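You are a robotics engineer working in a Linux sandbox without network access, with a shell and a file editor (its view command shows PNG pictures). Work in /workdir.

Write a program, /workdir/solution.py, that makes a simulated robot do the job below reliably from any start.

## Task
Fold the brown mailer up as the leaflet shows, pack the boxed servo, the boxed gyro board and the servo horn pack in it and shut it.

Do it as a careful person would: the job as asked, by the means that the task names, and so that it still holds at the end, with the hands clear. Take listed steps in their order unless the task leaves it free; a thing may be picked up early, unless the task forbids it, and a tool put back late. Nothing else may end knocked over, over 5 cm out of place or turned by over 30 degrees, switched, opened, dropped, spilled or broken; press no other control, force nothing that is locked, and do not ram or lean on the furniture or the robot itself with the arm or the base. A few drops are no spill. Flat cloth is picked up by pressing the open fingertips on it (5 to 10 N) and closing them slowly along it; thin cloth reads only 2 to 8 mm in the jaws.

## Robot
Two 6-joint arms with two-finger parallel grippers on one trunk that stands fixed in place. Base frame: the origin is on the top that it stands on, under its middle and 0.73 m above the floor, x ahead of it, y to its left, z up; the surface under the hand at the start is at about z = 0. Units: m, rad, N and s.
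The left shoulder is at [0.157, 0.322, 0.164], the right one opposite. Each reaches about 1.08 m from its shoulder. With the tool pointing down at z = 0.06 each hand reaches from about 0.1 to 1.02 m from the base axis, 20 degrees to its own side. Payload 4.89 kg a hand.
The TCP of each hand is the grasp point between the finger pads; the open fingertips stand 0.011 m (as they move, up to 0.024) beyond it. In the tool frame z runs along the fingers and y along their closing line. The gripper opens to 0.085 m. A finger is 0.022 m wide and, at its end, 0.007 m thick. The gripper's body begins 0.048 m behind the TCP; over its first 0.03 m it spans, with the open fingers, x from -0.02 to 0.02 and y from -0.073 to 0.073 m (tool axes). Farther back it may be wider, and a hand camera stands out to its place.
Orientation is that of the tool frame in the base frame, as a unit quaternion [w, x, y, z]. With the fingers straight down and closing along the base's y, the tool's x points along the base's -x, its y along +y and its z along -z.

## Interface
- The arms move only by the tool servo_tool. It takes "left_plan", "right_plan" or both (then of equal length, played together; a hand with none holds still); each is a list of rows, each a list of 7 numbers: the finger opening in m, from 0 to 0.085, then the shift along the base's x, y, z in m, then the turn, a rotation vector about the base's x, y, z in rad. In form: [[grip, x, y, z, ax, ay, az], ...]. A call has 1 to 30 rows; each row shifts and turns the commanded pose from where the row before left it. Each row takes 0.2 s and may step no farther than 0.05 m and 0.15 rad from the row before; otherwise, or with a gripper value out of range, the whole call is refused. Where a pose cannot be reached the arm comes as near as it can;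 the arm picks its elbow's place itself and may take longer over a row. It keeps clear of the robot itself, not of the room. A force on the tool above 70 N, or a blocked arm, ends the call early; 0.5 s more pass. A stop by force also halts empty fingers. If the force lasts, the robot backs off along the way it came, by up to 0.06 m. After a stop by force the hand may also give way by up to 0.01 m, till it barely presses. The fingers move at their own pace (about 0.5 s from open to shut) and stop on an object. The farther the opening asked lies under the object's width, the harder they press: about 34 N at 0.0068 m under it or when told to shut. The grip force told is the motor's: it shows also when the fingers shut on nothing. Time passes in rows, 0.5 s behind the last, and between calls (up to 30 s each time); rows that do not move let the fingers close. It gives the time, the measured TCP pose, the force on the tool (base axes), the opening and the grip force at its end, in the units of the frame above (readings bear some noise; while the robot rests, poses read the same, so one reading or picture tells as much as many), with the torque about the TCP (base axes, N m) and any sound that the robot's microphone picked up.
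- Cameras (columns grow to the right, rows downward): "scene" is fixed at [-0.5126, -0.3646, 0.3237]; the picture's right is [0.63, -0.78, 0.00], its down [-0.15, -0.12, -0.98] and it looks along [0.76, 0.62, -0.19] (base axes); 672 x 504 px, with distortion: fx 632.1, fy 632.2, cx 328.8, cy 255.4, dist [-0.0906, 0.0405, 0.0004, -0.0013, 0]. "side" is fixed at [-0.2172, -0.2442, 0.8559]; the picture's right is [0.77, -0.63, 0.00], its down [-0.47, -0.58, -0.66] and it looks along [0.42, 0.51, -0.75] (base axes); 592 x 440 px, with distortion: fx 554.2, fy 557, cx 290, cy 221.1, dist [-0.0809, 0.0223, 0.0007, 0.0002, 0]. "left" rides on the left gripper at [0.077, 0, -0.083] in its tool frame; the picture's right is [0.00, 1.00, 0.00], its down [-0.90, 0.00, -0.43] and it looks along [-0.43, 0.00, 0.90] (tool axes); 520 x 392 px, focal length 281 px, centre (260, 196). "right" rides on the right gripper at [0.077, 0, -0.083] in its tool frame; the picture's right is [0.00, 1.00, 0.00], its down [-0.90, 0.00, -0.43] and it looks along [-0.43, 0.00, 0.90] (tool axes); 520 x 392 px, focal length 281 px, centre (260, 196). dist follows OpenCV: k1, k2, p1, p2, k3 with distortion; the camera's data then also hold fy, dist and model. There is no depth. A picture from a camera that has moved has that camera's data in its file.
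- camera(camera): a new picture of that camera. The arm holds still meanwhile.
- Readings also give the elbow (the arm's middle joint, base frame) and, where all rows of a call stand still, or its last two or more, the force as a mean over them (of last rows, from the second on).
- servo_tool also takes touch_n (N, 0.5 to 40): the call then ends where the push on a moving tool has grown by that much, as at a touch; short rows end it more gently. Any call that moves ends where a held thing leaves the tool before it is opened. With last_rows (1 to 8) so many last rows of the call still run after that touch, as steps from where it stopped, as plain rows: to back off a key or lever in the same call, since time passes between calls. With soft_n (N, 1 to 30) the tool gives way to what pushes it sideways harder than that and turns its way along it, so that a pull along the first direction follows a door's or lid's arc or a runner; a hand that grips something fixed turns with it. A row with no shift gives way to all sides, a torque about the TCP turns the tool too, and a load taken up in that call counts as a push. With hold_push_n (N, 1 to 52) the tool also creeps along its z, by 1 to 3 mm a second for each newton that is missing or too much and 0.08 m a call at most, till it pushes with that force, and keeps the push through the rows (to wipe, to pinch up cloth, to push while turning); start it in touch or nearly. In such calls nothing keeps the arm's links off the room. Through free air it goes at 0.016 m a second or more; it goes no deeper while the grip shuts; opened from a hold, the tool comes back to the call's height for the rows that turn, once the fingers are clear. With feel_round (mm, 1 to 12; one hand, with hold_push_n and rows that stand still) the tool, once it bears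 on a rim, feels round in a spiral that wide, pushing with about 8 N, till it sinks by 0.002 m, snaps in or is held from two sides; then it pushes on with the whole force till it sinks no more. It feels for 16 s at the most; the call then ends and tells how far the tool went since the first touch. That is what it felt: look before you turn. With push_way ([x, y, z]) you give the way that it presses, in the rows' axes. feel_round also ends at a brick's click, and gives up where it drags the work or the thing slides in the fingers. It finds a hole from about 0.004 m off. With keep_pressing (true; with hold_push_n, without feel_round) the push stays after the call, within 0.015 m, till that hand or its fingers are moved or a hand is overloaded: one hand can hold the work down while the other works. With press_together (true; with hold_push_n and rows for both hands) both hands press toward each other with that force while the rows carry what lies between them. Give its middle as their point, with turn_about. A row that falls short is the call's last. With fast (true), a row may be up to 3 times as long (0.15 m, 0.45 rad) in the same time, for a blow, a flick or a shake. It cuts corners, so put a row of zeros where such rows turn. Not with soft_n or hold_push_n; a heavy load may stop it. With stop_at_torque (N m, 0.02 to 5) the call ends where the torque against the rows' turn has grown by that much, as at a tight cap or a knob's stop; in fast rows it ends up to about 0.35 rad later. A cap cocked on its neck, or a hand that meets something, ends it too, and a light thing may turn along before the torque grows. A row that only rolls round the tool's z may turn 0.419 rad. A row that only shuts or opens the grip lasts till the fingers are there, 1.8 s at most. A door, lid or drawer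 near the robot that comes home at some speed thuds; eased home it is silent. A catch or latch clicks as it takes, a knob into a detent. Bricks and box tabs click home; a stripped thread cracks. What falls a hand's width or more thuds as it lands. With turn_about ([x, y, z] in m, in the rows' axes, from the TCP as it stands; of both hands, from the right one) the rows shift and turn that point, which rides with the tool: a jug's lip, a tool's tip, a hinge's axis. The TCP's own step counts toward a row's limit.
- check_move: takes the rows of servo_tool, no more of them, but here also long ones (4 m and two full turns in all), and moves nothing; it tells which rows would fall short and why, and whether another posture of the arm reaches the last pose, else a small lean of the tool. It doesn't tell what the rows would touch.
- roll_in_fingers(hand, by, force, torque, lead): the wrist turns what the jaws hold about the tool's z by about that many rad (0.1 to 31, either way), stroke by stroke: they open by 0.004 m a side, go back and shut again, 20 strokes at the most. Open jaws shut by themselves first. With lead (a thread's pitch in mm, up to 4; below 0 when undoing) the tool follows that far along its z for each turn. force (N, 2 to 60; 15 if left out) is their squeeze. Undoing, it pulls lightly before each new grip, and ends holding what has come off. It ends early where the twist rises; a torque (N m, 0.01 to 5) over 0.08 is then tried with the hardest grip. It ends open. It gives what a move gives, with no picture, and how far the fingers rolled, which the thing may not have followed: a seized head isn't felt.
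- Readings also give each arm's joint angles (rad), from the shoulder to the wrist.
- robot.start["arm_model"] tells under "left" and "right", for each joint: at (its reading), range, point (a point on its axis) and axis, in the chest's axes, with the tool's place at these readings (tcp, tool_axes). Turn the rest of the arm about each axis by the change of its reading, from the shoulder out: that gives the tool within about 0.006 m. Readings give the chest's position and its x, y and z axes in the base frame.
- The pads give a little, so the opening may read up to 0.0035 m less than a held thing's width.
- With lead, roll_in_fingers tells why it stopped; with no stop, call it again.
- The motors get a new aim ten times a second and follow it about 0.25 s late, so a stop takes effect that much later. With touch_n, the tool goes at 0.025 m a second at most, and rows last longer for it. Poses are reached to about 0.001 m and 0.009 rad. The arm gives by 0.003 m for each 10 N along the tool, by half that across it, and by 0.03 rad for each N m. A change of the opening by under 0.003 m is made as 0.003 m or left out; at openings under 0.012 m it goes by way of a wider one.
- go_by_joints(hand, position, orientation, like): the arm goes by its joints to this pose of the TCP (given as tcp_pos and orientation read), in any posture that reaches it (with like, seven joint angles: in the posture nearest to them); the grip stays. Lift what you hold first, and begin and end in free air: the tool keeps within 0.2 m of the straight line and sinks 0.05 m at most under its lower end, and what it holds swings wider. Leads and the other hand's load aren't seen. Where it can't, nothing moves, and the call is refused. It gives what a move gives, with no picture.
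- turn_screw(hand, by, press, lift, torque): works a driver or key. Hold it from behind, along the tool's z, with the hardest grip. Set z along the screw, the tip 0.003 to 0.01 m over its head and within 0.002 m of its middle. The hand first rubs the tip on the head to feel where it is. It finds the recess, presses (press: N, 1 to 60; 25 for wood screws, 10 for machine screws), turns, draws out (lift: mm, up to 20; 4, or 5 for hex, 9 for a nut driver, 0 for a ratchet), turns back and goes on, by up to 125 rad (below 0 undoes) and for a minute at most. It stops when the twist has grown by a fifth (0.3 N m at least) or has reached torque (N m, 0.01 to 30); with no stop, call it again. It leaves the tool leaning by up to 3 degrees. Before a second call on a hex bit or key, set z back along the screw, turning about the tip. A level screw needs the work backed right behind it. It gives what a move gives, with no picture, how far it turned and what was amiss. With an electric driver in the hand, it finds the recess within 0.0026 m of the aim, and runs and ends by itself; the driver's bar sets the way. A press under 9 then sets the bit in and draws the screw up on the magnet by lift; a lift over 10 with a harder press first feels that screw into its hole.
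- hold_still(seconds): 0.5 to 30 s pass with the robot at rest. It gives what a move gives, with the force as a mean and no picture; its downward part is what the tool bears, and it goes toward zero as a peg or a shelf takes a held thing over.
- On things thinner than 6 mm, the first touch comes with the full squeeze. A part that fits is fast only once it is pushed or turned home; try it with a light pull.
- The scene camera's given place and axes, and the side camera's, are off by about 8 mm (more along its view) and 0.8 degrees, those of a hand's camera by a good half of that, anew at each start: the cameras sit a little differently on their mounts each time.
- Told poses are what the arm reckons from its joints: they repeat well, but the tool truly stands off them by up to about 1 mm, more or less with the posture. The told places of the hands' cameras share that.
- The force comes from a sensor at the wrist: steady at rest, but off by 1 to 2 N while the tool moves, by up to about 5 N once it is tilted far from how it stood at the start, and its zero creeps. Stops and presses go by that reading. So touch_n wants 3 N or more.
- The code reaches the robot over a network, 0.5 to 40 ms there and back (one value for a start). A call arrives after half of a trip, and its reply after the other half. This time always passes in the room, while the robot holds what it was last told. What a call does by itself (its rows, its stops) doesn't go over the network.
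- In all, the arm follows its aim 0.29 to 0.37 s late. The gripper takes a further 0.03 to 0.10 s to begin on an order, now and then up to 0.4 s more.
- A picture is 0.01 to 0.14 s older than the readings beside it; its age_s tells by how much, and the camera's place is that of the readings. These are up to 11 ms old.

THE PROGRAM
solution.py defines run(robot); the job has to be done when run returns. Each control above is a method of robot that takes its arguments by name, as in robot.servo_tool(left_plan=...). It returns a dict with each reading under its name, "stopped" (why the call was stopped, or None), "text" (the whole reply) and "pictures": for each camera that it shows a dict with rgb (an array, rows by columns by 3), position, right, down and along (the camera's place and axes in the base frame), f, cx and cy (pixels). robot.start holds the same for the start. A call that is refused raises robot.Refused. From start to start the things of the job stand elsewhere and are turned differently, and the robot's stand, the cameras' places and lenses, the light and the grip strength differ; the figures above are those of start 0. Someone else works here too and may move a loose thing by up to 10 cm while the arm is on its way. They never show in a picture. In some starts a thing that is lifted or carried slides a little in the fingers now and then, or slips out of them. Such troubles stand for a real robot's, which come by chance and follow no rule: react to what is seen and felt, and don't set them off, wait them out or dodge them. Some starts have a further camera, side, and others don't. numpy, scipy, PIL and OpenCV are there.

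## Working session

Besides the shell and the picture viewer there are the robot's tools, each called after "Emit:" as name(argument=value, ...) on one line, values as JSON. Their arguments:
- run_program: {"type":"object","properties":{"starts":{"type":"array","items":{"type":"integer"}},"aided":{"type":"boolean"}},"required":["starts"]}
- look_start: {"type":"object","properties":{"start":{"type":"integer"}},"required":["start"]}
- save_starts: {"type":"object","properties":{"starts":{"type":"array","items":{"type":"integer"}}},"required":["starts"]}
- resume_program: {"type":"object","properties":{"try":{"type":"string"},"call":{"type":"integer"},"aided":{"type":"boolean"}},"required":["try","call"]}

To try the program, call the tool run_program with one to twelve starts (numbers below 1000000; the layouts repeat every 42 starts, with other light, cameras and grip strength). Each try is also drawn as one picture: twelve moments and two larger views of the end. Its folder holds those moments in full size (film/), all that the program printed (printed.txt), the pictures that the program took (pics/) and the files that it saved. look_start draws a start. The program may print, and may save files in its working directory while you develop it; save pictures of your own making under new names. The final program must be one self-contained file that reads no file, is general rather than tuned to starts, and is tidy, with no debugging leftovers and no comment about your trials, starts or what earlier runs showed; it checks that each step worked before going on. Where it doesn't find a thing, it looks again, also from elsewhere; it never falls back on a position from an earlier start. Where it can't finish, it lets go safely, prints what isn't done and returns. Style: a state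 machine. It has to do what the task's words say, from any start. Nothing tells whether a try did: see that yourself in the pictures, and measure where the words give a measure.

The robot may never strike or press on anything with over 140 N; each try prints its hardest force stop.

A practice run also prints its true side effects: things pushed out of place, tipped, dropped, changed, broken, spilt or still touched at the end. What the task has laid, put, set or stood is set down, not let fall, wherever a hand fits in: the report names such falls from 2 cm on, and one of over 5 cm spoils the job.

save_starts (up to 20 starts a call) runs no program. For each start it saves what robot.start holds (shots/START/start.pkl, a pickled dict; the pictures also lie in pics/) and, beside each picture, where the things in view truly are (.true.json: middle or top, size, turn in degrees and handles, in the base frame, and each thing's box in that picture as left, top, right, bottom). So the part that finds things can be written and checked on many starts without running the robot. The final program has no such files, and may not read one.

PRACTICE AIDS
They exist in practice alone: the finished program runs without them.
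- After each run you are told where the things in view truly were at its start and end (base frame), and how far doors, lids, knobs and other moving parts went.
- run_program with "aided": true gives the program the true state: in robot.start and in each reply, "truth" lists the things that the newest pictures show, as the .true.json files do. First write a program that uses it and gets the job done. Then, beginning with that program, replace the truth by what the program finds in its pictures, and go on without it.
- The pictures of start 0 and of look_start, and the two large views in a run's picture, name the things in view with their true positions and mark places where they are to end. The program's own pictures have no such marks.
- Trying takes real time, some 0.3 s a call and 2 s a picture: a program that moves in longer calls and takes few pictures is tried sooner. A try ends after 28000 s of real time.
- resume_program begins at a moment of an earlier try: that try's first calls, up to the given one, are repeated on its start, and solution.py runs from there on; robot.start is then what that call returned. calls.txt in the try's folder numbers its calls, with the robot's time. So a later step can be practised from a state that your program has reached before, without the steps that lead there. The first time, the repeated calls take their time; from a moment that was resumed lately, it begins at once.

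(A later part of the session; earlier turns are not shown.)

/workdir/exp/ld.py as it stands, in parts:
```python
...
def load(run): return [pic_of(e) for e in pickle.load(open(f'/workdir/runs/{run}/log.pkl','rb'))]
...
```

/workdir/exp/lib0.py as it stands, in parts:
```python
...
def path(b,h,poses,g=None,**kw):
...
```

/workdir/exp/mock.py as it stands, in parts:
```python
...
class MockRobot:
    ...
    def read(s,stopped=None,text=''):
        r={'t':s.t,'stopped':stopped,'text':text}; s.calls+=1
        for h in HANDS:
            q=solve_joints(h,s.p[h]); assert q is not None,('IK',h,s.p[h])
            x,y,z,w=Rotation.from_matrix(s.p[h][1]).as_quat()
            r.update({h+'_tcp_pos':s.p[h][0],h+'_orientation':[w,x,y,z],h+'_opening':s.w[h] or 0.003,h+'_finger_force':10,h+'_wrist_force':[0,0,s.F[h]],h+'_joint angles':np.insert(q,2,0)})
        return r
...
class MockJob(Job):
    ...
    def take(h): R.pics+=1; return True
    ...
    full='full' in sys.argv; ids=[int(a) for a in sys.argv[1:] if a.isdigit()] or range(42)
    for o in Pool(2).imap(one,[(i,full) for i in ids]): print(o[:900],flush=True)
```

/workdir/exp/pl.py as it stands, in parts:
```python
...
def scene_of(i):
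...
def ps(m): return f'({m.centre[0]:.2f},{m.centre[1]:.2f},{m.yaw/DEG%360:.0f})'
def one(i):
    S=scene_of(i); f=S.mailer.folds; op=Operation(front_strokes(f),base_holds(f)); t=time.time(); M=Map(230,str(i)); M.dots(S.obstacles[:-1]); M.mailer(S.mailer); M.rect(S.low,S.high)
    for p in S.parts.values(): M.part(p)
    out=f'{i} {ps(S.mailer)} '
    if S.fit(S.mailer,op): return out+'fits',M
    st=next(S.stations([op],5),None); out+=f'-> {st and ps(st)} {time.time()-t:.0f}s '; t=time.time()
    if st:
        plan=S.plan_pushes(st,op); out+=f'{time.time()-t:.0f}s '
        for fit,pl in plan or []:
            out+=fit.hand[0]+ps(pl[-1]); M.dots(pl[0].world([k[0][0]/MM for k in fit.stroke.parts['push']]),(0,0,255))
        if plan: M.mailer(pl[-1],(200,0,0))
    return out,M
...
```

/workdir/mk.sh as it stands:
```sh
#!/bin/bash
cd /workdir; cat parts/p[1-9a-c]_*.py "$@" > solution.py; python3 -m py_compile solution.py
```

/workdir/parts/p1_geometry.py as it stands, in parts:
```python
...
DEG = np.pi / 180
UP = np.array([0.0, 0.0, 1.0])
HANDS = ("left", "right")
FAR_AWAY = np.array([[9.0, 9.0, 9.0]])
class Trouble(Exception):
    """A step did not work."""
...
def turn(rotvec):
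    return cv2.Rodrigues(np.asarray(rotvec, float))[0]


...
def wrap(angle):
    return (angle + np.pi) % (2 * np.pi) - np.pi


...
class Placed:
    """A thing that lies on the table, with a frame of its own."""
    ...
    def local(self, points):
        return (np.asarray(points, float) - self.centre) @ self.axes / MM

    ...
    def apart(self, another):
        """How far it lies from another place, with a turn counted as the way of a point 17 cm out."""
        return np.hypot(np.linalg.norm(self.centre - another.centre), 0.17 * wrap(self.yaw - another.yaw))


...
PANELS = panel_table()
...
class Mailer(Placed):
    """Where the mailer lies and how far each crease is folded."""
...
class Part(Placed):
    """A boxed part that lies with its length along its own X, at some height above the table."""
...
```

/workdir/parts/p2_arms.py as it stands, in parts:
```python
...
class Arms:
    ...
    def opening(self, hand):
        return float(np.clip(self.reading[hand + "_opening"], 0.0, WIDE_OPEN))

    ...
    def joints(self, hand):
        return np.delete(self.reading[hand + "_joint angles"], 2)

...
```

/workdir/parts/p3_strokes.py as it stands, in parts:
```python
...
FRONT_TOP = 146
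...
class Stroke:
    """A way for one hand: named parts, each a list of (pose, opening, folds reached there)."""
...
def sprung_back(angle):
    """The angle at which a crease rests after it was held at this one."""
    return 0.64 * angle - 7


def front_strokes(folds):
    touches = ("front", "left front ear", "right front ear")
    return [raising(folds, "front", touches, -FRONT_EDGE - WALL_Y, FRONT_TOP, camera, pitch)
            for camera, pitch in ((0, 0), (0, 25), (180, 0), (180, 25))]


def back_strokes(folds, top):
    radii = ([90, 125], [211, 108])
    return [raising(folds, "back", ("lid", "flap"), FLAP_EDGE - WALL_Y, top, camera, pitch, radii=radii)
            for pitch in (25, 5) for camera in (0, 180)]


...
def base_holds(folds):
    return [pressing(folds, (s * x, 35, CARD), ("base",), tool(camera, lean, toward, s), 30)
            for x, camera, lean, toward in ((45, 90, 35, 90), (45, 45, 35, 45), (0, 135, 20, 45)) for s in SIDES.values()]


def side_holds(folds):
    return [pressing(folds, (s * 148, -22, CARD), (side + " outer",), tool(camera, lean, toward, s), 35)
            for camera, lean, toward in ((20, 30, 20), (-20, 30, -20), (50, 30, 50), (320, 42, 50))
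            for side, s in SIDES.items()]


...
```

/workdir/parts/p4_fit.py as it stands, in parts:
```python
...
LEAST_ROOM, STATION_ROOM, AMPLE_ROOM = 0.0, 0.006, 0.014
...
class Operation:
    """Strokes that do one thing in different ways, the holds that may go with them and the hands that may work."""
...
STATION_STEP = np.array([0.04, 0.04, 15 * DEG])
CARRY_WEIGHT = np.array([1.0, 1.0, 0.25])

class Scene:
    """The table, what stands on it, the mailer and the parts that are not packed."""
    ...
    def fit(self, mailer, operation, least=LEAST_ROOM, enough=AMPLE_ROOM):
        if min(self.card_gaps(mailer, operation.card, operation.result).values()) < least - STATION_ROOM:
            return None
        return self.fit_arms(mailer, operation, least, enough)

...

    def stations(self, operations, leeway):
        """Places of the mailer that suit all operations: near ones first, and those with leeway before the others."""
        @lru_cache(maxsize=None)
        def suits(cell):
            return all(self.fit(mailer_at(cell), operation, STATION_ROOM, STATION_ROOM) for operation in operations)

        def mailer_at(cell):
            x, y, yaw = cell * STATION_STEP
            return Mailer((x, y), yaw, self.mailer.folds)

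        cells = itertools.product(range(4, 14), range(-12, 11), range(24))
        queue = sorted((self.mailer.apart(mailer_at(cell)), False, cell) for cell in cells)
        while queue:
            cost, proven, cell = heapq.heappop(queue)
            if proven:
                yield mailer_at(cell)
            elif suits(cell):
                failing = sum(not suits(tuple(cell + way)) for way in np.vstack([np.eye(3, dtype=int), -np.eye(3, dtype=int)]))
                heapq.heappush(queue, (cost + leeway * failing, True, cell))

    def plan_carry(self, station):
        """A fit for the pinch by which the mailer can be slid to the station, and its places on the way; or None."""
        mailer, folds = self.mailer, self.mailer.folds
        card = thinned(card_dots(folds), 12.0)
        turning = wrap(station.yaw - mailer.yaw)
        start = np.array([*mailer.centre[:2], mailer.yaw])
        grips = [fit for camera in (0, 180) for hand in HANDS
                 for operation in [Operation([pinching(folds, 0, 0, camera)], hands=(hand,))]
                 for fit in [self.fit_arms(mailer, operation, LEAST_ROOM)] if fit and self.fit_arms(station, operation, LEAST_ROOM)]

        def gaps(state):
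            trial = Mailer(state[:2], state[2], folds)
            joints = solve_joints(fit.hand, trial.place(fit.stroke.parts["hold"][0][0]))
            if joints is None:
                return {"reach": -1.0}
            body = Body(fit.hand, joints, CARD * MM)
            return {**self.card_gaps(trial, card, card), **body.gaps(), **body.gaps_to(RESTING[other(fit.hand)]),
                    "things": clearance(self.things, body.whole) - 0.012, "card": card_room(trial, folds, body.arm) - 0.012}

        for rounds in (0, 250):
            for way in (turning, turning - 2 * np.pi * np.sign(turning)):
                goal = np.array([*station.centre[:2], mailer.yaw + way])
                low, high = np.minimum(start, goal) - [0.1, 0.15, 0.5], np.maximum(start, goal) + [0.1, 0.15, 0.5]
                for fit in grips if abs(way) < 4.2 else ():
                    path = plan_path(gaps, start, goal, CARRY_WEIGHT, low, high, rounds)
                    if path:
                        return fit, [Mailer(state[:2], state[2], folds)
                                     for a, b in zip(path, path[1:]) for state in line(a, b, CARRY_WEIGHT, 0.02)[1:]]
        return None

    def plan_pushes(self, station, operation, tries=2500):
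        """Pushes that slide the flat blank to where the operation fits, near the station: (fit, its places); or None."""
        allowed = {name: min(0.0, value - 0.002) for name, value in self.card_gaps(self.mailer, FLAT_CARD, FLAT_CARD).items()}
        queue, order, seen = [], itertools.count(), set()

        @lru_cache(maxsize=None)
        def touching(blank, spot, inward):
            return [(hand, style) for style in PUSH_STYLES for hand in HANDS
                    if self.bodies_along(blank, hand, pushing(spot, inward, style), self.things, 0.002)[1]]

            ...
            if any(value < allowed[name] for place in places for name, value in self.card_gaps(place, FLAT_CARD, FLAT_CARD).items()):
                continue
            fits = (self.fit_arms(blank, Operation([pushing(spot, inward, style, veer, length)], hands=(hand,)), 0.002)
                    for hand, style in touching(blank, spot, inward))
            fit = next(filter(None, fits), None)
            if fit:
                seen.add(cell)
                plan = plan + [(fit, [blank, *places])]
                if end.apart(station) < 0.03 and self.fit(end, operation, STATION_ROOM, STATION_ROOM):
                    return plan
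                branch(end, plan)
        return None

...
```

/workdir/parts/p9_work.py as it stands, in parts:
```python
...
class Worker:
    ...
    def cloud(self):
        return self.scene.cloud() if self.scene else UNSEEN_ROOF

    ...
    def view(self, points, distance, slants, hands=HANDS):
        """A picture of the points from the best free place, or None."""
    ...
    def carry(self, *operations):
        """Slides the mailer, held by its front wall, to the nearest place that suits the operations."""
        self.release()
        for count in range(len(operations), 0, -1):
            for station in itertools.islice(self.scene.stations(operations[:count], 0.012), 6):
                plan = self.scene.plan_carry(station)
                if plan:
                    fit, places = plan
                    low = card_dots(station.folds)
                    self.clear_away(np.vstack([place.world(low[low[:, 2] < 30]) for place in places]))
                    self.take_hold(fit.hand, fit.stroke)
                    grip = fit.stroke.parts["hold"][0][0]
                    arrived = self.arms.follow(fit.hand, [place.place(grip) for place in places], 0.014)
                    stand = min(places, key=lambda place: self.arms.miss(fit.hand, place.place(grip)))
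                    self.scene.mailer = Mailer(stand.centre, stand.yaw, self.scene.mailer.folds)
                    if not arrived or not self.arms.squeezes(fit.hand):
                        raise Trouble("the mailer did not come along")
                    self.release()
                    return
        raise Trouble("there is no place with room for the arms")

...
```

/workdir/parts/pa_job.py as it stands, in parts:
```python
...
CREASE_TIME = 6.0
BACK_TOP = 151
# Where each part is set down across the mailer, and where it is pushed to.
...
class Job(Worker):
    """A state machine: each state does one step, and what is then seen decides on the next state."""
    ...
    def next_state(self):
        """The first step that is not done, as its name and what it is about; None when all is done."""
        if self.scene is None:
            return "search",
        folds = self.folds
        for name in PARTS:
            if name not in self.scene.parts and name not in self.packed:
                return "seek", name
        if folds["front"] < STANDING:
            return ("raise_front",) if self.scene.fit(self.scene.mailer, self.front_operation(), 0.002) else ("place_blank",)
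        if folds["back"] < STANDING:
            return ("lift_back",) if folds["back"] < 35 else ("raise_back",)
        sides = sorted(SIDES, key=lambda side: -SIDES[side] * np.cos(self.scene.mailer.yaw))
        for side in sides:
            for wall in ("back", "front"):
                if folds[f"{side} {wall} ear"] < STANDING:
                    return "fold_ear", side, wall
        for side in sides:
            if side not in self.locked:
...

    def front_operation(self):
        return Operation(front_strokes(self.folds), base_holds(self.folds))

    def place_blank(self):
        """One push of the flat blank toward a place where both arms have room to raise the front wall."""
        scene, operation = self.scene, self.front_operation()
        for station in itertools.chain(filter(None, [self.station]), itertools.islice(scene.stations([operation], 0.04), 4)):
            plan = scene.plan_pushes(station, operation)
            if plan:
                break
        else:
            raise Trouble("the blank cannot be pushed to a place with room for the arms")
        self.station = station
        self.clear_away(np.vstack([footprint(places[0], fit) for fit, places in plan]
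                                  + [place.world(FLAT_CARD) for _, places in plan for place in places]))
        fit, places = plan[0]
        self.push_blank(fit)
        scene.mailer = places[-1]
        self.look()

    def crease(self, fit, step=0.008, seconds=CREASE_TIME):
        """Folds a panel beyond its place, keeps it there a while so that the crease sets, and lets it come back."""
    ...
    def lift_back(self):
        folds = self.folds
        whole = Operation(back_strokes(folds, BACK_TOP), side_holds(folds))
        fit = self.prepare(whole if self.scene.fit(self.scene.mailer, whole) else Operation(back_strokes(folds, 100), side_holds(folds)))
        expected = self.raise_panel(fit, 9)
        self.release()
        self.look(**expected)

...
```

```bash
cd /workdir && export OMP_NUM_THREADS=1 && python3 - <<'E'
s=open('parts/p4_fit.py').read()
s=s.replace('''        """Places of the mailer that suit all operations: near ones first, and those with leeway before the others."""
''','''        """Distinct places of the mailer that suit all operations: near ones and those with leeway first."""
''')
s=s.replace('''        while queue:
            cost, proven, cell = heapq.heappop(queue)
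            if proven:
                yield mailer_at(cell)
''','''        given = []
        while queue:
            cost, proven, cell = heapq.heappop(queue)
            if any(mailer_at(cell).apart(station) < 0.07 for station in given):
                continue
            if proven:
                given.append(mailer_at(cell))
                yield given[-1]
''')
s=s.replace('''    def plan_carry(self, station):
        """A fit for the pinch by which the mailer can be slid to the station, and its places on the way; or None."""
        mailer, folds = self.mailer, self.mailer.folds
''','''    def plan_carry(self, mailer, station, efforts=(0, 300)):
        """A fit for the pinch by which the mailer can be slid to the station, and its places on the way; or None."""
        folds = mailer.folds
''').replace("for rounds in (0, 250):","for rounds in efforts:")
s=s.replace('''    def plan_pushes(self, station, operation, tries=2500):
        """Pushes that slide the flat blank to where the operation fits, near the station: (fit, its places); or None."""''','''    def plan_pushes(self, station, suits, tries=2500):
        """Pushes that slide the flat blank to a place near the station that suits: each a (fit, its places); or None."""''')
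s=s.replace("if end.apart(station) < 0.03 and self.fit(end, operation, STATION_ROOM, STATION_ROOM):","if end.apart(station) < 0.03 and suits(end):")
open('parts/p4_fit.py','w').write(s)
s=open('parts/p9_work.py').read()
s=s.replace("plan = self.scene.plan_carry(station)","plan = self.scene.plan_carry(self.scene.mailer, station)")
open('parts/p9_work.py','w').write(s)
s=open('parts/pa_job.py').read()
s=s.replace('''            return ("raise_front",) if self.scene.fit(self.scene.mailer, self.front_operation(), 0.002) else ("place_blank",)
''','''            return ("raise_front",) if self.blank_suits(self.scene.mailer, 0.002) else ("place_blank",)
''')
s=s.replace('''    def front_operation(self):
        return Operation(front_strokes(self.folds), base_holds(self.folds))

    def place_blank(self):
        """One push of the flat blank toward a place where both arms have room to raise the front wall."""
        scene, operation = self.scene, self.front_operation()
        for station in itertools.chain(filter(None, [self.station]), itertools.islice(scene.stations([operation], 0.04), 4)):
            plan = scene.plan_pushes(station, operation)
''','''    def front_operation(self):
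        return Operation(front_strokes(self.folds), base_holds(self.folds))

    @cached_property
    def back_stations(self):
        folds = self.folds | {"front": sprung_back(FRONT_TOP)}
        return list(itertools.islice(self.scene.stations([Operation(back_strokes(folds, BACK_LIFT), side_holds(folds))], 0.02), 2))

    def blank_suits(self, blank, room=STATION_ROOM):
        """Whether the front wall can be raised there, and the mailer then be slid on by it to raise the back."""
        raised = Mailer(blank.centre, blank.yaw, {"front": sprung_back(FRONT_TOP)})
        return self.scene.fit(blank, self.front_operation(), room, room) and any(
            self.scene.plan_carry(raised, station, (0,)) for station in self.back_stations)

    def place_blank(self):
        """One push of the flat blank toward a place where both arms have room to raise the front wall."""
        scene = self.scene
        stations = filter(self.blank_suits, scene.stations([self.front_operation()], 0.04))
        for station in itertools.chain(filter(None, [self.station]), itertools.islice(stations, 4)):
            plan = scene.plan_pushes(station, self.blank_suits)
''')
s=s.replace("BACK_TOP = 151","BACK_LIFT, BACK_TOP = 100, 151").replace("back_strokes(folds, 100)","back_strokes(folds, BACK_LIFT)")
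open('parts/pa_job.py','w').write(s)
E
./mk.sh; timeout 570 python3 exp/mock.py 0 13 ; for i in 0 13; do grep -v '^    \|  File' /tmp/mock_$i.txt | tr '\n' ';'; echo; done
```

```text
search;place_blank;  parked  pack (0.28,-0.44,141) 2s;  parked servo (0.48,-0.40,132) 3s;place_blank;place_blank;place_blank;raise_front;  [r1 10 (0.17,0.20,342)];lift_back;  there is no place with room for the arms;lift_back;  there is no place with room for the arms;lift_back;  there is no place with room for the arms;lift_back;  there is no place with room for the arms;lift_back;  there is no place with room for the arms;Not done: lift_back did not work.;
search;place_blank;  parked  pack (0.36,-0.64,351) 0s;  parked board (0.48,-0.60,52) 0s;place_blank;place_blank;place_blank;place_blank;raise_front;  [r2 3 (0.18,-0.18,210)];lift_back;  carried (0.20,-0.16,225) 1s;  [r2 14 (0.20,-0.16,225)];raise_back;  [r2 14 (0.20,-0.16,225)];fold_ear left back;  carried (0.24,-0.12,255) 4s;  [l3 14 (0.24,-0.12,255)];fold_ear left front;  [l0 14 (0.24,-0.12,255)];fold_ear right back;  carried (0.32,-0.16,300) 7s;  [r2 13 (0.32,-0.16,300)];fold_ear right front;  [r3 8 (0.32,-0.16,300)];lift_side right;  [r0 14 (0.32,-0.16,300)];right_back right;  [r0 14 (0.32,-0.16,300)];roll_side right;  [r0 14 (0.32,-0.16,300)];lift_side left;  [l0 8 (0.32,-0.16,300)];roll_side left;  [l0 8 (0.32,-0.16,300)];pack servo horn pack;  [r0 14 (0.32,-0.16,300)];pack boxed gyro board;  [r0 14 (0.32,-0.16,300)];pack boxed servo;  parked servo (0.52,0.48,342) 1s;pack boxed servo;  [l0 3 (0.32,-0.16,300)];fold_wing right;  [r0 14 (0.32,-0.16,300)];fold_wing left;  [l0 3 (0.32,-0.16,300)];bend_flap;  carried (0.32,-0.12,285) 5s;  [r0 8 (0.32,-0.12,285)];shut_lid;  [l1 14 (0.32,-0.12,285)];The mailer is packed and shut.;
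```

```bash
cd /workdir && export OMP_NUM_THREADS=1 && pkill -f exp/mock.py; cat > exp/d1.py <<'E'
import sys,time; sys.path[:0]=['/workdir','/workdir/exp']
from mock import *
i=int(sys.argv[1]); R=MockRobot(i); J=MockJob(R); J.scene=S=scene_of(i); t=time.time()
print('blank',ps(S.mailer),'back',[ps(m) for m in J.back_stations],round(time.time()-t),flush=True)
n=0
for st in S.stations([J.front_operation()],0.04):
    ok=J.blank_suits(st); print(ps(st),bool(ok),round(time.time()-t),flush=True); n+=1
    if ok:
        p=S.plan_pushes(st,J.blank_suits); print('  pushes',p and len(p),round(time.time()-t),flush=True)
        if p: break
    if n>12: break
E
timeout 250 python3 exp/d1.py 0
```

```text
blank (0.10,0.22,274) back ['(0.16,0.24,210)', '(0.16,0.16,210)'] 4
(0.16,0.20,345) False 17
(0.24,-0.16,195) False 19
(0.20,0.04,45) False 20
(0.20,0.16,0) False 21
(0.28,-0.20,210) False 23
(0.20,0.00,135) False 28
(0.28,-0.16,165) False 30
(0.32,-0.16,195) False 31
(0.36,-0.24,225) False 33
(0.20,-0.04,60) False 34
(0.32,-0.24,195) False 35
(0.16,0.08,60) False 38
(0.40,-0.20,210) False 40
```

```bash
cd /workdir && export OMP_NUM_THREADS=1 && python3 - <<'E'
s=open('parts/p4_fit.py').read()
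s=s.replace("def stations(self, operations, leeway):","def stations(self, operations, near, leeway):")
s=s.replace("queue = sorted((self.mailer.apart(mailer_at(cell)), False, cell) for cell in cells)","queue = sorted((near.apart(mailer_at(cell)), False, cell) for cell in cells)")
s=s.replace("CARRY_WEIGHT = np","BETWEEN_ARMS = (0.27, -0.05)\nCARRY_WEIGHT = np")
open('parts/p4_fit.py','w').write(s)
s=open('parts/p9_work.py').read()
s=s.replace("self.scene.stations(operations[:count], 0.012)","self.scene.stations(operations[:count], self.scene.mailer, 0.012)")
open('parts/p9_work.py','w').write(s)
s=open('parts/pa_job.py').read()
s=s.replace('''        return list(itertools.islice(self.scene.stations([Operation(back_strokes(folds, BACK_LIFT), side_holds(folds))], 0.02), 2))
''','''        operation = Operation(back_strokes(folds, BACK_LIFT), side_holds(folds))
        return list(itertools.islice(self.scene.stations([operation], Placed(BETWEEN_ARMS, self.scene.mailer.yaw), 0.03), 2))
''')
s=s.replace("scene.stations([self.front_operation()], 0.04)","scene.stations([self.front_operation()], scene.mailer, 0.04)")
open('parts/pa_job.py','w').write(s)
E
sed -i 's/S.stations(\[J.front_operation()\],0.04)/S.stations([J.front_operation()],S.mailer,0.04)/' exp/d1.py; sed -i 's/S.stations(\[op\],5)/S.stations([op],S.mailer,5)/' exp/pl.py
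./mk.sh; (timeout 250 python3 exp/d1.py 0 & timeout 250 python3 exp/d1.py 32 > /tmp/o32; wait; cat /tmp/o32)
```

```text
blank (0.10,0.22,274) back ['(0.20,-0.12,240)', '(0.16,-0.16,255)'] 4
(0.16,0.20,345) False 21
(0.24,-0.16,195) True 24
  pushes 5 25
blank (0.01,0.21,279) back ['(0.20,-0.20,240)', '(0.16,-0.12,225)'] 15
(0.16,0.04,45) False 36
(0.20,-0.12,60) False 41
(0.16,0.00,135) False 43
(0.16,0.16,60) False 45
(0.16,-0.08,45) False 46
(0.16,0.12,135) False 47
(0.16,-0.08,135) False 50
(0.16,-0.20,195) False 51
(0.16,0.12,105) False 51
(0.24,-0.24,180) False 56
(0.36,-0.32,210) False 56
(0.20,-0.24,75) False 57
(0.28,-0.28,195) False 60
```

```bash
cd /workdir && export OMP_NUM_THREADS=1 && sed -i 's/self.scene.plan_carry(raised, station, (0,))/self.scene.plan_carry(raised, station)/' parts/pa_job.py && sed -i 's/def plan_carry(self, mailer, station, efforts=(0, 300)):/def plan_carry(self, mailer, station):/; s/for rounds in efforts:/for rounds in (0, 250):/' parts/p4_fit.py && ./mk.sh; (timeout 250 python3 exp/d1.py 0 & timeout 250 python3 exp/d1.py 32 > /tmp/o32; wait; cat /tmp/o32)
```

```text
blank (0.10,0.22,274) back ['(0.20,-0.12,240)', '(0.16,-0.16,255)'] 4
(0.16,0.20,345) False 22
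(0.24,-0.16,195) True 24
  pushes 5 24
blank (0.01,0.21,279) back ['(0.20,-0.20,240)', '(0.16,-0.12,225)'] 15
(0.16,0.04,45) False 39
(0.20,-0.12,60) True 44
  pushes 14 64
```

```bash
cd /workdir && head -5 runs/045_start32/calls.txt; ls runs/045_start32 runs/045_start32/pics | head -30; cat exp/ld.py; cat exp/s1.py | head -45; (export OMP_NUM_THREADS=1; sed -i 's/for o in Pool(2).imap(one/for o in Pool(1 if "one" in sys.argv else 2).imap(one/' exp/mock.py; mkdir -p /tmp/mk1; cp solution.py /tmp/mk1/; nohup nice python3 exp/mock.py one full > /tmp/mock_all.txt 2>&1 &)
```

```text
1 1.3 s servo_tool
2 2.6 s servo_tool
3 9.4 s servo_tool
4 11.2 s servo_tool
5 12.5 s servo_tool
runs/045_start32:
calls.txt
film
film.png
log.pkl
pics
printed.txt
solution.py

runs/045_start32/pics:
000_left.json
000_left.png
000_right.json
000_right.png
000_scene.json
000_scene.png
000_side.json
000_side.png
009_right.json
009_right.png
011_right.json
011_right.png
014_right.json
014_right.png
016_right.json
016_right.png
020_left.json
020_left.png
022_left.json
022_left.png
import pickle,sys,time,glob
sys.path.insert(0,'/workdir')
from solution import *
import solution as S
np.set_printoptions(suppress=True, legacy='1.25', precision=4)
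from common import truth as start_truth
def pic_of(e):
    shapes=np.vstack([Body(h,e['joints'][h],e['opening'][h]).whole for h in HANDS]+[POLE])
    p=Picture(e['hand'],e['data'],shapes); p.entry=e; return p
def load(run): return [pic_of(e) for e in pickle.load(open(f'/workdir/runs/{run}/log.pkl','rb'))]
def sheet(ims,cols,name='tmp',scale=1):
    ims=[cv2.resize(i,None,fx=scale,fy=scale,interpolation=cv2.INTER_AREA) if scale!=1 else i for i in ims]
    ims=[np.dstack([i]*3) if i.ndim==2 else i for i in ims]
    ims+= [ims[0]*0]*(-len(ims)%cols)
    cv2.imwrite(f'/workdir/v/{name}.jpg',np.vstack([np.hstack(ims[k:k+cols]) for k in range(0,len(ims),cols)])[:,:,::-1])
# search for hand orientations for the back ear that keep clear of the mailer
import sys; from solution import *
rng=np.random.default_rng(int(sys.argv[1]))
def dense(folds,names,step=5):
    fr=panel_frames(folds); out=[]
    for n in names:
        f=DD[n]; out.append((np.column_stack([f,np.full(len(f),1.5)])@fr[n][0].T+fr[n][1])*MM)
    return np.vstack(out)
DD={n:fill_outline(p[3],4.0) for n,p in PANELS.items()}
name='right back ear'; M0=Mailer((0,0),0)
TH=[0,20,45,70,100,130,160]
T={}
for back in (80,92):
  for th in TH:
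    f={'front':87,'back':back,name:th}
    T[back,th]=(cKDTree(dense(f,['front','right front ear','back','lid','flap','right wing'])),cKDTree(dense(f,[name])),f)
def score(p):
    l0,t0,c0,l1,t1,c1=p; worst=9
    for (back,th),(tree,own,f) in T.items():
        u=th/160; R=turn(np.array([(back-90)*DEG,0,0]))@M0.tool(c0+u*(c1-c0),l0+u*(l1-l0),t0+u*(t1-t0))
        pose=against(M0,f,name,(128,56.5+20),R)
        B=place_hand(pose,0); s=(pose[0]+R[:,2]*0.024-B[:,:3])@R[:,2]
        g=(tree.query(B[:,:3])[0]-B[:,3]-0.0015); far=s>0.022
        g2=(own.query(B[far,:3])[0]-B[far,3]-0.0015).min()+0.012
        worst=min(worst,g[far].min(),g2,(B[far,2]-B[far,3]).min()-0.003)
        if worst<-0.002: break
    return worst
res=[]
for l in (35,45,55,65):
  for t in (-45,-30,-15,0):
    for c in range(0,360,30): res.append((round(score((l,t,c,l,t,c))*1000,1),l,t,c))
print('fixed',sorted(res)[::-1][:10])
res=[]
for l0 in (35,45,55):
 for l1 in (30,45):
  for t0 in (-10,5):
   for t1 in (-90,-60,-35):
    for c in range(0,360,45):
      for k in (0,1): res.append((round(score((l0,t0,c,l1,t1,c+k*(t1-t0)))*1000,1),l0,t0,c,l1,t1,c+k*(t1-t0)))
for c in range(0,360,45): print(c,sorted([r for r in res if r[3]==c])[::-1][:4])
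```

```bash
cd /workdir && cat > exp/aid.py <<'E'


# ---- development helpers
import pickle, os, time, traceback
np.set_printoptions(suppress=True, legacy='1.25')
CHEAT, EXTRA, RESUME, STOP = True, True, None, None
def truth_of(res):
    t = res.get('truth') or []; t = t['things'] if isinstance(t, dict) else t
    return {x['name'].replace('brown mailer ', ''): x for x in t}
def short(n): return n.replace('front wall','front').replace('back wall','back').replace('tuck flap','flap').replace('outer wall','outer').replace('inner wall','inner').replace('wall top','top').replace('lid wing','wing')
def abbr(n): return ''.join(w[0] for w in n.split()).upper() if ' ' in n else n
def notes(r): return [l[:110] for l in r['text'].split('\n') if l and not l.startswith(('t:', 'left_', 'right_', 'chest', 'left joints', 'right joints', 'stops so far'))]
def ps(m): return f'({m.centre[0]:.3f},{m.centre[1]:.3f},{m.yaw/DEG%360:.1f})'
def true_mailer(t):
    f = {short(k): v['now'] for k, v in t.items() if 'now' in v and short(k) in PANELS}; pose = None
    for k in ('front wall', 'back wall'):
        if k in t:
            a = np.array(t[k]['axis']); yaw = np.arctan2(a[1], a[0]) + (np.pi if k == 'front wall' else 0)
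            pose = (np.array(t[k]['pivot']) + turn(yaw * UP)[:, 1] * (0.0565 if k == 'front wall' else -0.0565), yaw)
    if 'brown mailer' in t: pose = (t['brown mailer']['centre'], t['brown mailer']['yaw'] * DEG)
    return pose, f
class Spy:
    def __init__(s, robot): s.robot = robot; s.start = robot.start; s.last = None; s.n = 0
    def __getattr__(s, name):
        def call(**k):
            r = s.last = getattr(s.robot, name)(**k); s.n += 1
            if name != 'camera' and ((r['stopped'] and 'touch_n' not in k) or 'heard' in r['text']): print(f'    #{s.n} t={r["t"]}', notes(r))
            return r
        return call
class DevJob(Job):
    def __init__(s, robot):
        s.spy = Spy(robot); Job.__init__(s, s.spy); s.tag = ''; s.t = {}; s.log = []; s.k = 0; take = s.eyes.take
        def logged(hand):
            p = take(hand); r = s.spy.last; t = truth_of(r); s.t.update(t); m = s.scene and s.scene.mailer
            d = {k: v for k, v in r['pictures'][hand].items() if k != 'rgb'}
            s.log.append(dict(hand=hand, data=d, png=cv2.imencode('.png', p.rgb)[1], joints={h: s.arms.joints(h) for h in HANDS}, opening={h: s.arms.opening(h) for h in HANDS},
                              truth=t, tag=s.tag, state=s.now, n=s.spy.n, belief=m and (m.centre, m.yaw, dict(m.folds)), mounts=dict(s.eyes.mounts), greys=dict(s.eyes.greys)))
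            return p
        s.eyes.take = logged; s.now = None; s.cpu = time.process_time()
    def flush(s):
        if s.log: pickle.dump(s.log, open(f'log_{s.k:03d}.pkl', 'wb')); s.log = []
    def next_state(s):
        s.flush(); s.k += 1; sc = s.scene
        pickle.dump(dict(scene=sc and ((sc.low, sc.high), sc.obstacles, (sc.mailer.centre, sc.mailer.yaw, sc.mailer.folds), {n: (p.centre, p.yaw) for n, p in sc.parts.items()}),
                         locked=s.locked, packed=s.packed, upright=s.upright, mounts=s.eyes.mounts, greys=s.eyes.greys, grip=s.arms.grip, holder=s.holder,
                         hold=s.hold and (s.hold.folds, s.hold.touches, s.hold.notes, s.hold.parts)), open(f'state_{s.spy.n:04d}.pkl', 'wb'))
        s.now = Job.next_state(s)
        print(f'== #{s.spy.n} t={s.arms.reading["t"]:.0f} cpu={time.process_time() - s.cpu:.0f}', end=' ')
        if STOP and s.now and s.now[0] == STOP: raise Trouble('dev stop')
        return s.now
    def resume(s, path):
        d = pickle.load(open(path, 'rb')); b, o, m, parts = d['scene']
        s.scene = Scene(b, o, Mailer(*m)); s.scene.parts = {n: Part(n, *v) for n, v in parts.items()}
        s.locked, s.packed, s.upright, s.eyes.mounts, s.eyes.greys, s.arms.grip, s.holder = (d[k] for k in ('locked', 'packed', 'upright', 'mounts', 'greys', 'grip', 'holder'))
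        if d['hold']: f, t, n, p = d['hold']; s.hold = Stroke(f, t, **n); s.hold.parts = p
    def compare(s, tag, folds=False):
        pose, f = true_mailer(s.t); m = s.scene.mailer
        if pose is None: print('   ', tag, 'no truth'); return None
        e = Mailer(*pose, m.folds | f); d = e.local(m.centre); tilt = s.t.get('brown mailer', {}).get('tilt')
        if folds or e.apart(m) > 0.0025:
            print('   ', tag, ps(e), f'err {d[0]:.1f},{d[1]:.1f},{wrap(m.yaw - e.yaw) / DEG:.1f}', f'tilt {tilt}' if tilt else '',
                  ' '.join(f'{abbr(k)}={v:.0f}({m.folds[k]:.0f})' for k, v in sorted(f.items()) if abs(v - m.folds[k]) > 2.5) if folds else '')
        return e
    def survey(s, slants):
        s.tag = 'survey'; Job.survey(s, slants); s.compare('survey', True); sc = s.scene
        print('    table', np.round([*sc.low, *sc.high], 2), 'obstacles', len(sc.obstacles), np.round([*sc.obstacles[:-1].min(0, initial=9), *sc.obstacles[:-1].max(0, initial=-9)], 2),
              {n[-5:]: (round(np.linalg.norm(p.centre[:2] - s.t[n]['centre'][:2]) * 1000), round(wrap(2 * (p.yaw - s.t[n]['yaw'] * DEG)) / 2 / DEG)) for n, p in sc.parts.items() if n in s.t})
    def glance(s, hand):
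        s.tag = 'glance'; s.t = {}; Job.glance(s, hand); e = s.compare('glance'); s.tag = ''
        if CHEAT and e and e.apart(s.scene.mailer) > 0.004: s.scene.mailer = Mailer(e.centre, e.yaw, s.scene.mailer.folds); print('    CHEAT')
    def look(s, **expected):
        s.tag = 'look'; s.t = {}; Job.look(s, **expected); m = s.scene.mailer
        if EXTRA and expected:
            s.tag = 'extra'; cloud = m.cloud()[::8]
            for bearings in ((45, 135), (225, 315)):
                s.view(cloud, 0.42, [(35, m.yaw / DEG + b + d) for b in bearings for d in (-20, 0, 20)])
        e = s.compare('look', True); s.tag = ''
        if CHEAT and e:
            keep = {k: v for k, v in e.folds.items() if abs(v) > 4 and (m.folds[k] != 0 or k in expected)}
            if e.apart(m) > 0.004: print('    CHEAT')
            else: e = m
            s.scene.mailer = Mailer(e.centre, e.yaw, m.folds | keep)
    def prepare(s, op, *l):
        f = Job.prepare(s, op, *l); print(f'    fit {f.hand[0]}{op.strokes.index(f.stroke)} hold {[h.spot for h in op.holds].index(f.hold.spot) if f.hold else None} room {f.room * 1000:.0f} #{s.spy.n}'); return f
    def carry(s, *ops):
        Job.carry(s, *ops); print(f'    carried to {ps(s.scene.mailer)} #{s.spy.n}')
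    def park(s, name, busy=FAR_AWAY):
        s.tag = 'park'; Job.park(s, name, busy); print(f'    parked {name[-5:]} {ps(s.scene.parts[name])} #{s.spy.n}')
    def push_blank(s, fit):
        print('    push', fit.hand, np.round(fit.stroke.parts['push'][0][0][0][:2] * 1000), '->', np.round(fit.stroke.parts['push'][-1][0][0][:2] * 1000)); Job.push_blank(s, fit)
    def place_blank(s):
        look = s.look
        def told(**k): print('    predicted', ps(s.scene.mailer), 'station', ps(s.station)); look(**k)
        s.look = told
        try: Job.place_blank(s)
        finally: del s.look
def run(robot):
    job = DevJob(robot)
    if RESUME: job.resume(RESUME)
    try: job.run()
    except Exception: print(traceback.format_exc()[-900:])
    job.flush(); print('calls', job.spy.n, 't', job.arms.reading['t'], 'cpu', round(time.process_time() - job.cpu))
E
./mk.sh exp/aid.py
```

```text
(no output)
```

Emit:
run_program(starts=[23,0], aided=true)

```text
start 23: the program ran to its end; ended at 1090 s after 368 calls; force stops 3, the hardest at 116 N; side effects: none; picture: runs/047_start23/film.png
truly, at the start (base frame, m): brown mailer middle [0.271, -0.088, 0.002], turned 123.0 degrees; boxed servo middle [0.241, -0.355, 0.01], turned -131.0 degrees; brown mailer inside top [0.267, -0.09, 0.003], turned 123.0 degrees; boxed gyro board middle [0.056, 0.094, 0.009], turned 40.0 degrees; servo horn pack middle [0.261, 0.208, 0.009], turned -30.0 degrees; brown mailer front wall middle [0.344, -0.04, 0.002], turned to 0.0 degrees (shut 90.0, open 0.0); brown mailer left front ear middle [0.406, -0.137, 0.002], turned to -0.0 degrees (shut 90.0, open 0.0); brown mailer right front ear middle [0.28, 0.055, 0.002], turned to -0.0 degrees (shut 90.0,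 open 0.0); brown mailer left inner wall middle [0.377, -0.251, 0.002], turned to 0.0 degrees (shut 90.0, open 0.0); brown mailer left wall top middle [0.358, -0.222, 0.002], turned to 0.0 degrees (shut 90.0, open 0.0)
truly, at the end (base frame, m): brown mailer middle [0.199, -0.113, 0.059], turned -154.0 degrees; boxed servo middle [0.399, -0.441, 0.01], turned -131.0 degrees; brown mailer inside top [0.198, -0.111, 0.063], turned -154.0 degrees; boxed gyro board middle [0.32, 0.56, 0.009], turned 88.0 degrees; servo horn pack middle [0.2, 0.6, 0.009], turned 60.0 degrees
truly, parts that move: brown mailer front wall turns from 90 (shut) to 0 (open) degrees: 0 at the start, 0 to 142.8 on the way, 92.5 at the end; brown mailer left front ear turns from 90 (shut) to 0 (open) degrees: -0 at the start, -17.4 to 161.8 on the way, 93.6 at the end; brown mailer right front ear turns from 90 (shut) to 0 (open) degrees: -0 at the start, -17.4 to 157 on the way, 91.9 at the end; brown mailer left inner wall turns from 90 (shut) to 0 (open) degrees: 0 at the start, -1.9 to 9.8 on the way, -0.2 at the end; brown mailer left wall top turns from 90 (shut) to 0 (open) degrees: 0 at the start, -2.3 to 10.1 on the way, -0.8 at the end; brown mailer left outer wall turns from 90 (shut) to 0 (open) degrees: -0 at the start, -0.2 to 75 on the way, 13.8 at the end; brown mailer left back ear turns from 90 (shut) to 0 (open) degrees: 0 at the start, -17.2 to 156.9 on the way, 88.7 at the end; brown mailer back wall turns from 90 (shut) to 0 (open) degrees: -0 at the start, -0.1 to 143.9 on the way, 88.7 at the end
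t=90(84) RBE=90(98) RFE=-5(0)
== #235 t=717 cpu=104 fold_ear right front
    glance (0.318,0.121,210.0) err 0.2,3.4,0.6  
    fit l3 hold 0 room 14 #243
    look (0.321,0.118,211.0) err -1.5,-2.3,-1.1  front=84(90) RFE=92(96)
    CHEAT
== #262 t=800 cpu=108 lift_side left
    carried to (0.240,0.120,210.0) #269
    glance (0.241,0.121,210.0) err -0.9,1.6,-0.7  
    fit l0 hold 0 room 1 #275
    look (0.241,0.119,209.0) err -1.6,2.1,0.2  front=90(84)
== #293 t=896 cpu=114 right_back left
    fit l0 hold 0 room 10 #293
    glance (0.241,0.119,209.0) err 2.8,-1.6,-0.1  
    look (0.241,0.119,209.0) err 1.6,1.6,0.2  back=60(94) lid=26(0)
== #307 t=927 cpu=116 raise_back
    glance (0.233,0.113,210.0) err -8.3,0.4,-0.8  
    CHEAT
    fit r0 hold 0 room 0 #316
    glance (0.179,0.065,217.0) err -72.0,-5.8,-7.0  
    CHEAT
    #323 t=975.1 ['stopped in row 6 (right hand): the held thing left the tool; the commanded pose is now the measured one']
    look (0.148,0.044,220.0) err -38.4,6.1,1.3  back=76(89) front=84(90) LO=11(40) LW=10(0) lid=52(0)
    CHEAT
== #335 t=1011 cpu=118 lift_side left
    glance (0.157,0.017,211.0) err -6.2,-27.8,9.0 tilt 6 
    CHEAT
  the mailer is not held
    look (0.198,-0.071,207.0) err -3.3,-97.2,2.0 tilt 81 back=89(76) flap=-9(0) LBE=89(92) LO=14(11) lid=55(0)
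    CHEAT
== #343 t=1031 cpu=122 lift_side left
    glance (0.199,-0.080,199.0) err -2.0,-8.8,8.0 tilt 93 
    CHEAT
    #347 t=1037.8 ['stopped in row 5 (left hand): the force on the tool passed its limit at 95 N (the readings are from after the ']
  the left hand was stopped
    look (0.214,-0.107,202.0) err 8.8,-20.2,-4.8 tilt 89 flap=-11(0) LO=22(14) lid=45(0) RW=-6(0)
    CHEAT
== #350 t=1042 cpu=123 lift_side left
    glance (0.212,-0.103,202.0) err -0.4,4.5,0.0 tilt 93 
    CHEAT
    #353 t=1049.4 ['stopped in row 5 (left hand): the force on the tool passed its limit at 103 N (the readings are from after the']
  the left hand was stopped
    look (0.218,-0.112,203.0) err -0.0,-5.5,-2.8 tilt 93 lid=44(0) RW=-6(0)
    CHEAT
== #357 t=1061 cpu=126 lift_side left
    glance (0.206,-0.111,205.0) err -10.5,6.0,-2.0 tilt 93 
    CHEAT
    #362 t=1075.2 ['stopped in row 5 (left hand): the force on the tool passed its limit at 116 N (the readings are from after the']
  the left hand was stopped
    look (0.199,-0.113,206.0) err -4.9,27.9,1.7 tilt 93 LO=14(24) lid=44(0) RW=-6(0)
    CHEAT
== #367 t=1087 cpu=129 Not done: lift_side left did not work.
calls 368 t 1090.1 cpu 129

start 0: the program ran to its end; ended at 1464 s after 318 calls; force stops 3, the hardest at 70 N; side effects: none; picture: runs/047_start0/film.png
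truly, at the start (base frame, m): brown mailer middle [0.103, 0.221, 0.002], turned -86.0 degrees; boxed servo middle [0.214, 0.443, 0.01], turned -48.0 degrees; brown mailer inside top [0.107, 0.222, 0.003], turned -86.0 degrees; boxed gyro board middle [0.368, -0.091, 0.009], turned -116.0 degrees; servo horn pack middle [0.261, 0.004, 0.009], turned 141.0 degrees; mailer leaflet middle [0.506, 0.22, 0.133], turned -92.0 degrees; brown mailer right lid wing middle [0.285, 0.129, 0.002], turned to 0.0 degrees (shut 90.0, open 0.0); brown mailer tuck flap middle [0.36, 0.24, 0.002], turned to -0.0 degrees (shut 90.0, open 0.0); brown mailer lid middle [0.277, 0.234, 0.002], turned to -0.0 degrees (shut 90.0, open 0.0); brown mailer right back ear middle [0.198, 0.113, 0.002], turned to 0.0 degrees (shut 90.0, open 0.0); door lever middle [0.772, 0.762, 0.291], turned to -0.0 degrees (shut 0.0, open 40.0); brown mailer back wall middle [0.191, 0.228, 0.002], turned to -0.0 degrees (shut 90.0, open 0.0); light switch rocker middle [0.733, 0.35, 0.463], turned to 7.0 degrees (shut -7.0, open 7.0); brown mailer left lid wing middle [0.27, 0.339, 0.002], turned to 0.0 degrees (shut 90.0, open 0.0); brown mailer right wall top middle [0.115, 0.062, 0.002], turned to 0.0 degrees (shut 90.0, open 0.0); brown mailer right inner wall middle [0.117, 0.028, 0.002], turned to 0.0 degrees (shut 90.0, open 0.0)
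truly, at the end (base frame, m): brown mailer middle [0.199, -0.163, 0.002], turned -133.0 degrees; boxed servo middle [0.214, 0.443, 0.01], turned -48.0 degrees; brown mailer inside top [0.202, -0.166, 0.003], turned -133.0 degrees; boxed gyro board middle [0.519, -0.599, 0.009], turned -117.0 degrees; servo horn pack middle [0.361, -0.64, 0.009], turned 141.0 degrees; light switch rocker middle [0.733, 0.35, 0.463], turned to 7.0 degrees (shut -7.0, open 7.0); brown mailer tuck flap middle [0.24, -0.202, 0.197], turned to 0.8 degrees (shut 90.0, open 0.0)
truly, parts that move: brown mailer right lid wing turns from 90 (shut) to 0 (open) degrees: 0 at the start, 0 to 0 on the way, 0 at the end; brown mailer tuck flap turns from 90 (shut) to 0 (open) degrees: -0 at the start, -0 to 4.4 on the way, 0.8 at the end; brown mailer lid turns from 90 (shut) to 0 (open) degrees: -0 at the start, -0 to 50.6 on the way, 27.5 at the end; brown mailer right back ear turns from 90 (shut) to 0 (open) degrees: 0 at the start, -0.8 to 0.2 on the way, -0.8 at the end; door lever turns from 0 (shut) to 40 (open) degrees: -0 at the start, -0 to -0 on the way, -0 at the end; brown mailer back wall turns from 90 (shut) to 0 (open) degrees: -0 at the start, -0.1 to 134.9 on the way, 70.8 at the end; light switch rocker turns from -7 (shut) to 7 (open) degrees: 7 at the start, 7 to 7 on the way, 7 at the end; brown mailer left lid wing turns from 90 (shut) to 0 (open) degrees: 0 at the start, 0 to 0.1 on the way, -0 at the end
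9,-0.163,227.0) err -1.3,-1.8,0.0  lid=28(0)
== #287 t=992 cpu=853 place_blank
  the blank cannot be pushed to a place with room for the arms
    look (0.199,-0.163,227.0) err -1.1,-1.6,0.1  lid=28(0)
== #289 t=1023 cpu=975 place_blank
  the blank cannot be pushed to a place with room for the arms
    look (0.199,-0.163,227.0) err -1.2,-1.4,0.1  lid=28(0)
== #291 t=1054 cpu=1109 place_blank
  the blank cannot be pushed to a place with room for the arms
    look (0.199,-0.163,227.0) err -1.3,-1.7,0.1  lid=28(0)
== #293 t=1085 cpu=1193 place_blank
  the blank cannot be pushed to a place with room for the arms
    look (0.199,-0.163,227.0) err -1.2,-1.7,0.1  lid=28(0)
== #295 t=1116 cpu=1286 place_blank
  the blank cannot be pushed to a place with room for the arms
    look (0.199,-0.163,227.0) err -1.1,-1.5,0.0  lid=28(0)
== #297 t=1147 cpu=1387 place_blank
  the blank cannot be pushed to a place with room for the arms
    look (0.199,-0.163,227.0) err -1.4,-1.5,0.1  lid=28(0)
== #299 t=1178 cpu=1494 place_blank
  the blank cannot be pushed to a place with room for the arms
    look (0.199,-0.163,227.0) err -1.2,-1.8,0.1  lid=28(0)
== #301 t=1209 cpu=1610 place_blank
  the blank cannot be pushed to a place with room for the arms
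    look (0.199,-0.163,227.0) err -1.3,-1.5,0.1  lid=28(0)
== #303 t=1240 cpu=1719 place_blank
  the blank cannot be pushed to a place with room for the arms
    look (0.199,-0.163,227.0) err -1.3,-1.6,0.0  lid=28(0)
== #305 t=1272 cpu=1827 place_blank
  the blank cannot be pushed to a place with room for the arms
    look (0.199,-0.163,227.0) err -1.1,-1.6,0.1  lid=28(0)
== #307 t=1303 cpu=1929 place_blank
  the blank cannot be pushed to a place with room for the arms
    look (0.199,-0.163,227.0) err -1.5,-1.7,0.1  lid=28(0)
== #309 t=1334 cpu=2039 place_blank
  the blank cannot be pushed to a place with room for the arms
    look (0.199,-0.163,227.0) err -1.2,-1.6,0.1  lid=28(0)
== #311 t=1365 cpu=2168 place_blank
  the blank cannot be pushed to a place with room for the arms
    look (0.199,-0.163,227.0) err -1.5,-1.8,0.1  lid=28(0)
== #313 t=1396 cpu=2295 place_blank
  the blank cannot be pushed to a place with room for the arms
    look (0.199,-0.163,227.0) err -1.3,-1.4,0.1  lid=28(0)
== #315 t=1427 cpu=2422 place_blank
  the blank cannot be pushed to a place with room for the arms
    look (0.199,-0.163,227.0) err -1.1,-1.7,0.1  lid=28(0)
== #317 t=1458 cpu=2529 Not done: place_blank did not work.
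calls 318 t 1463.9 cpu 2530
```

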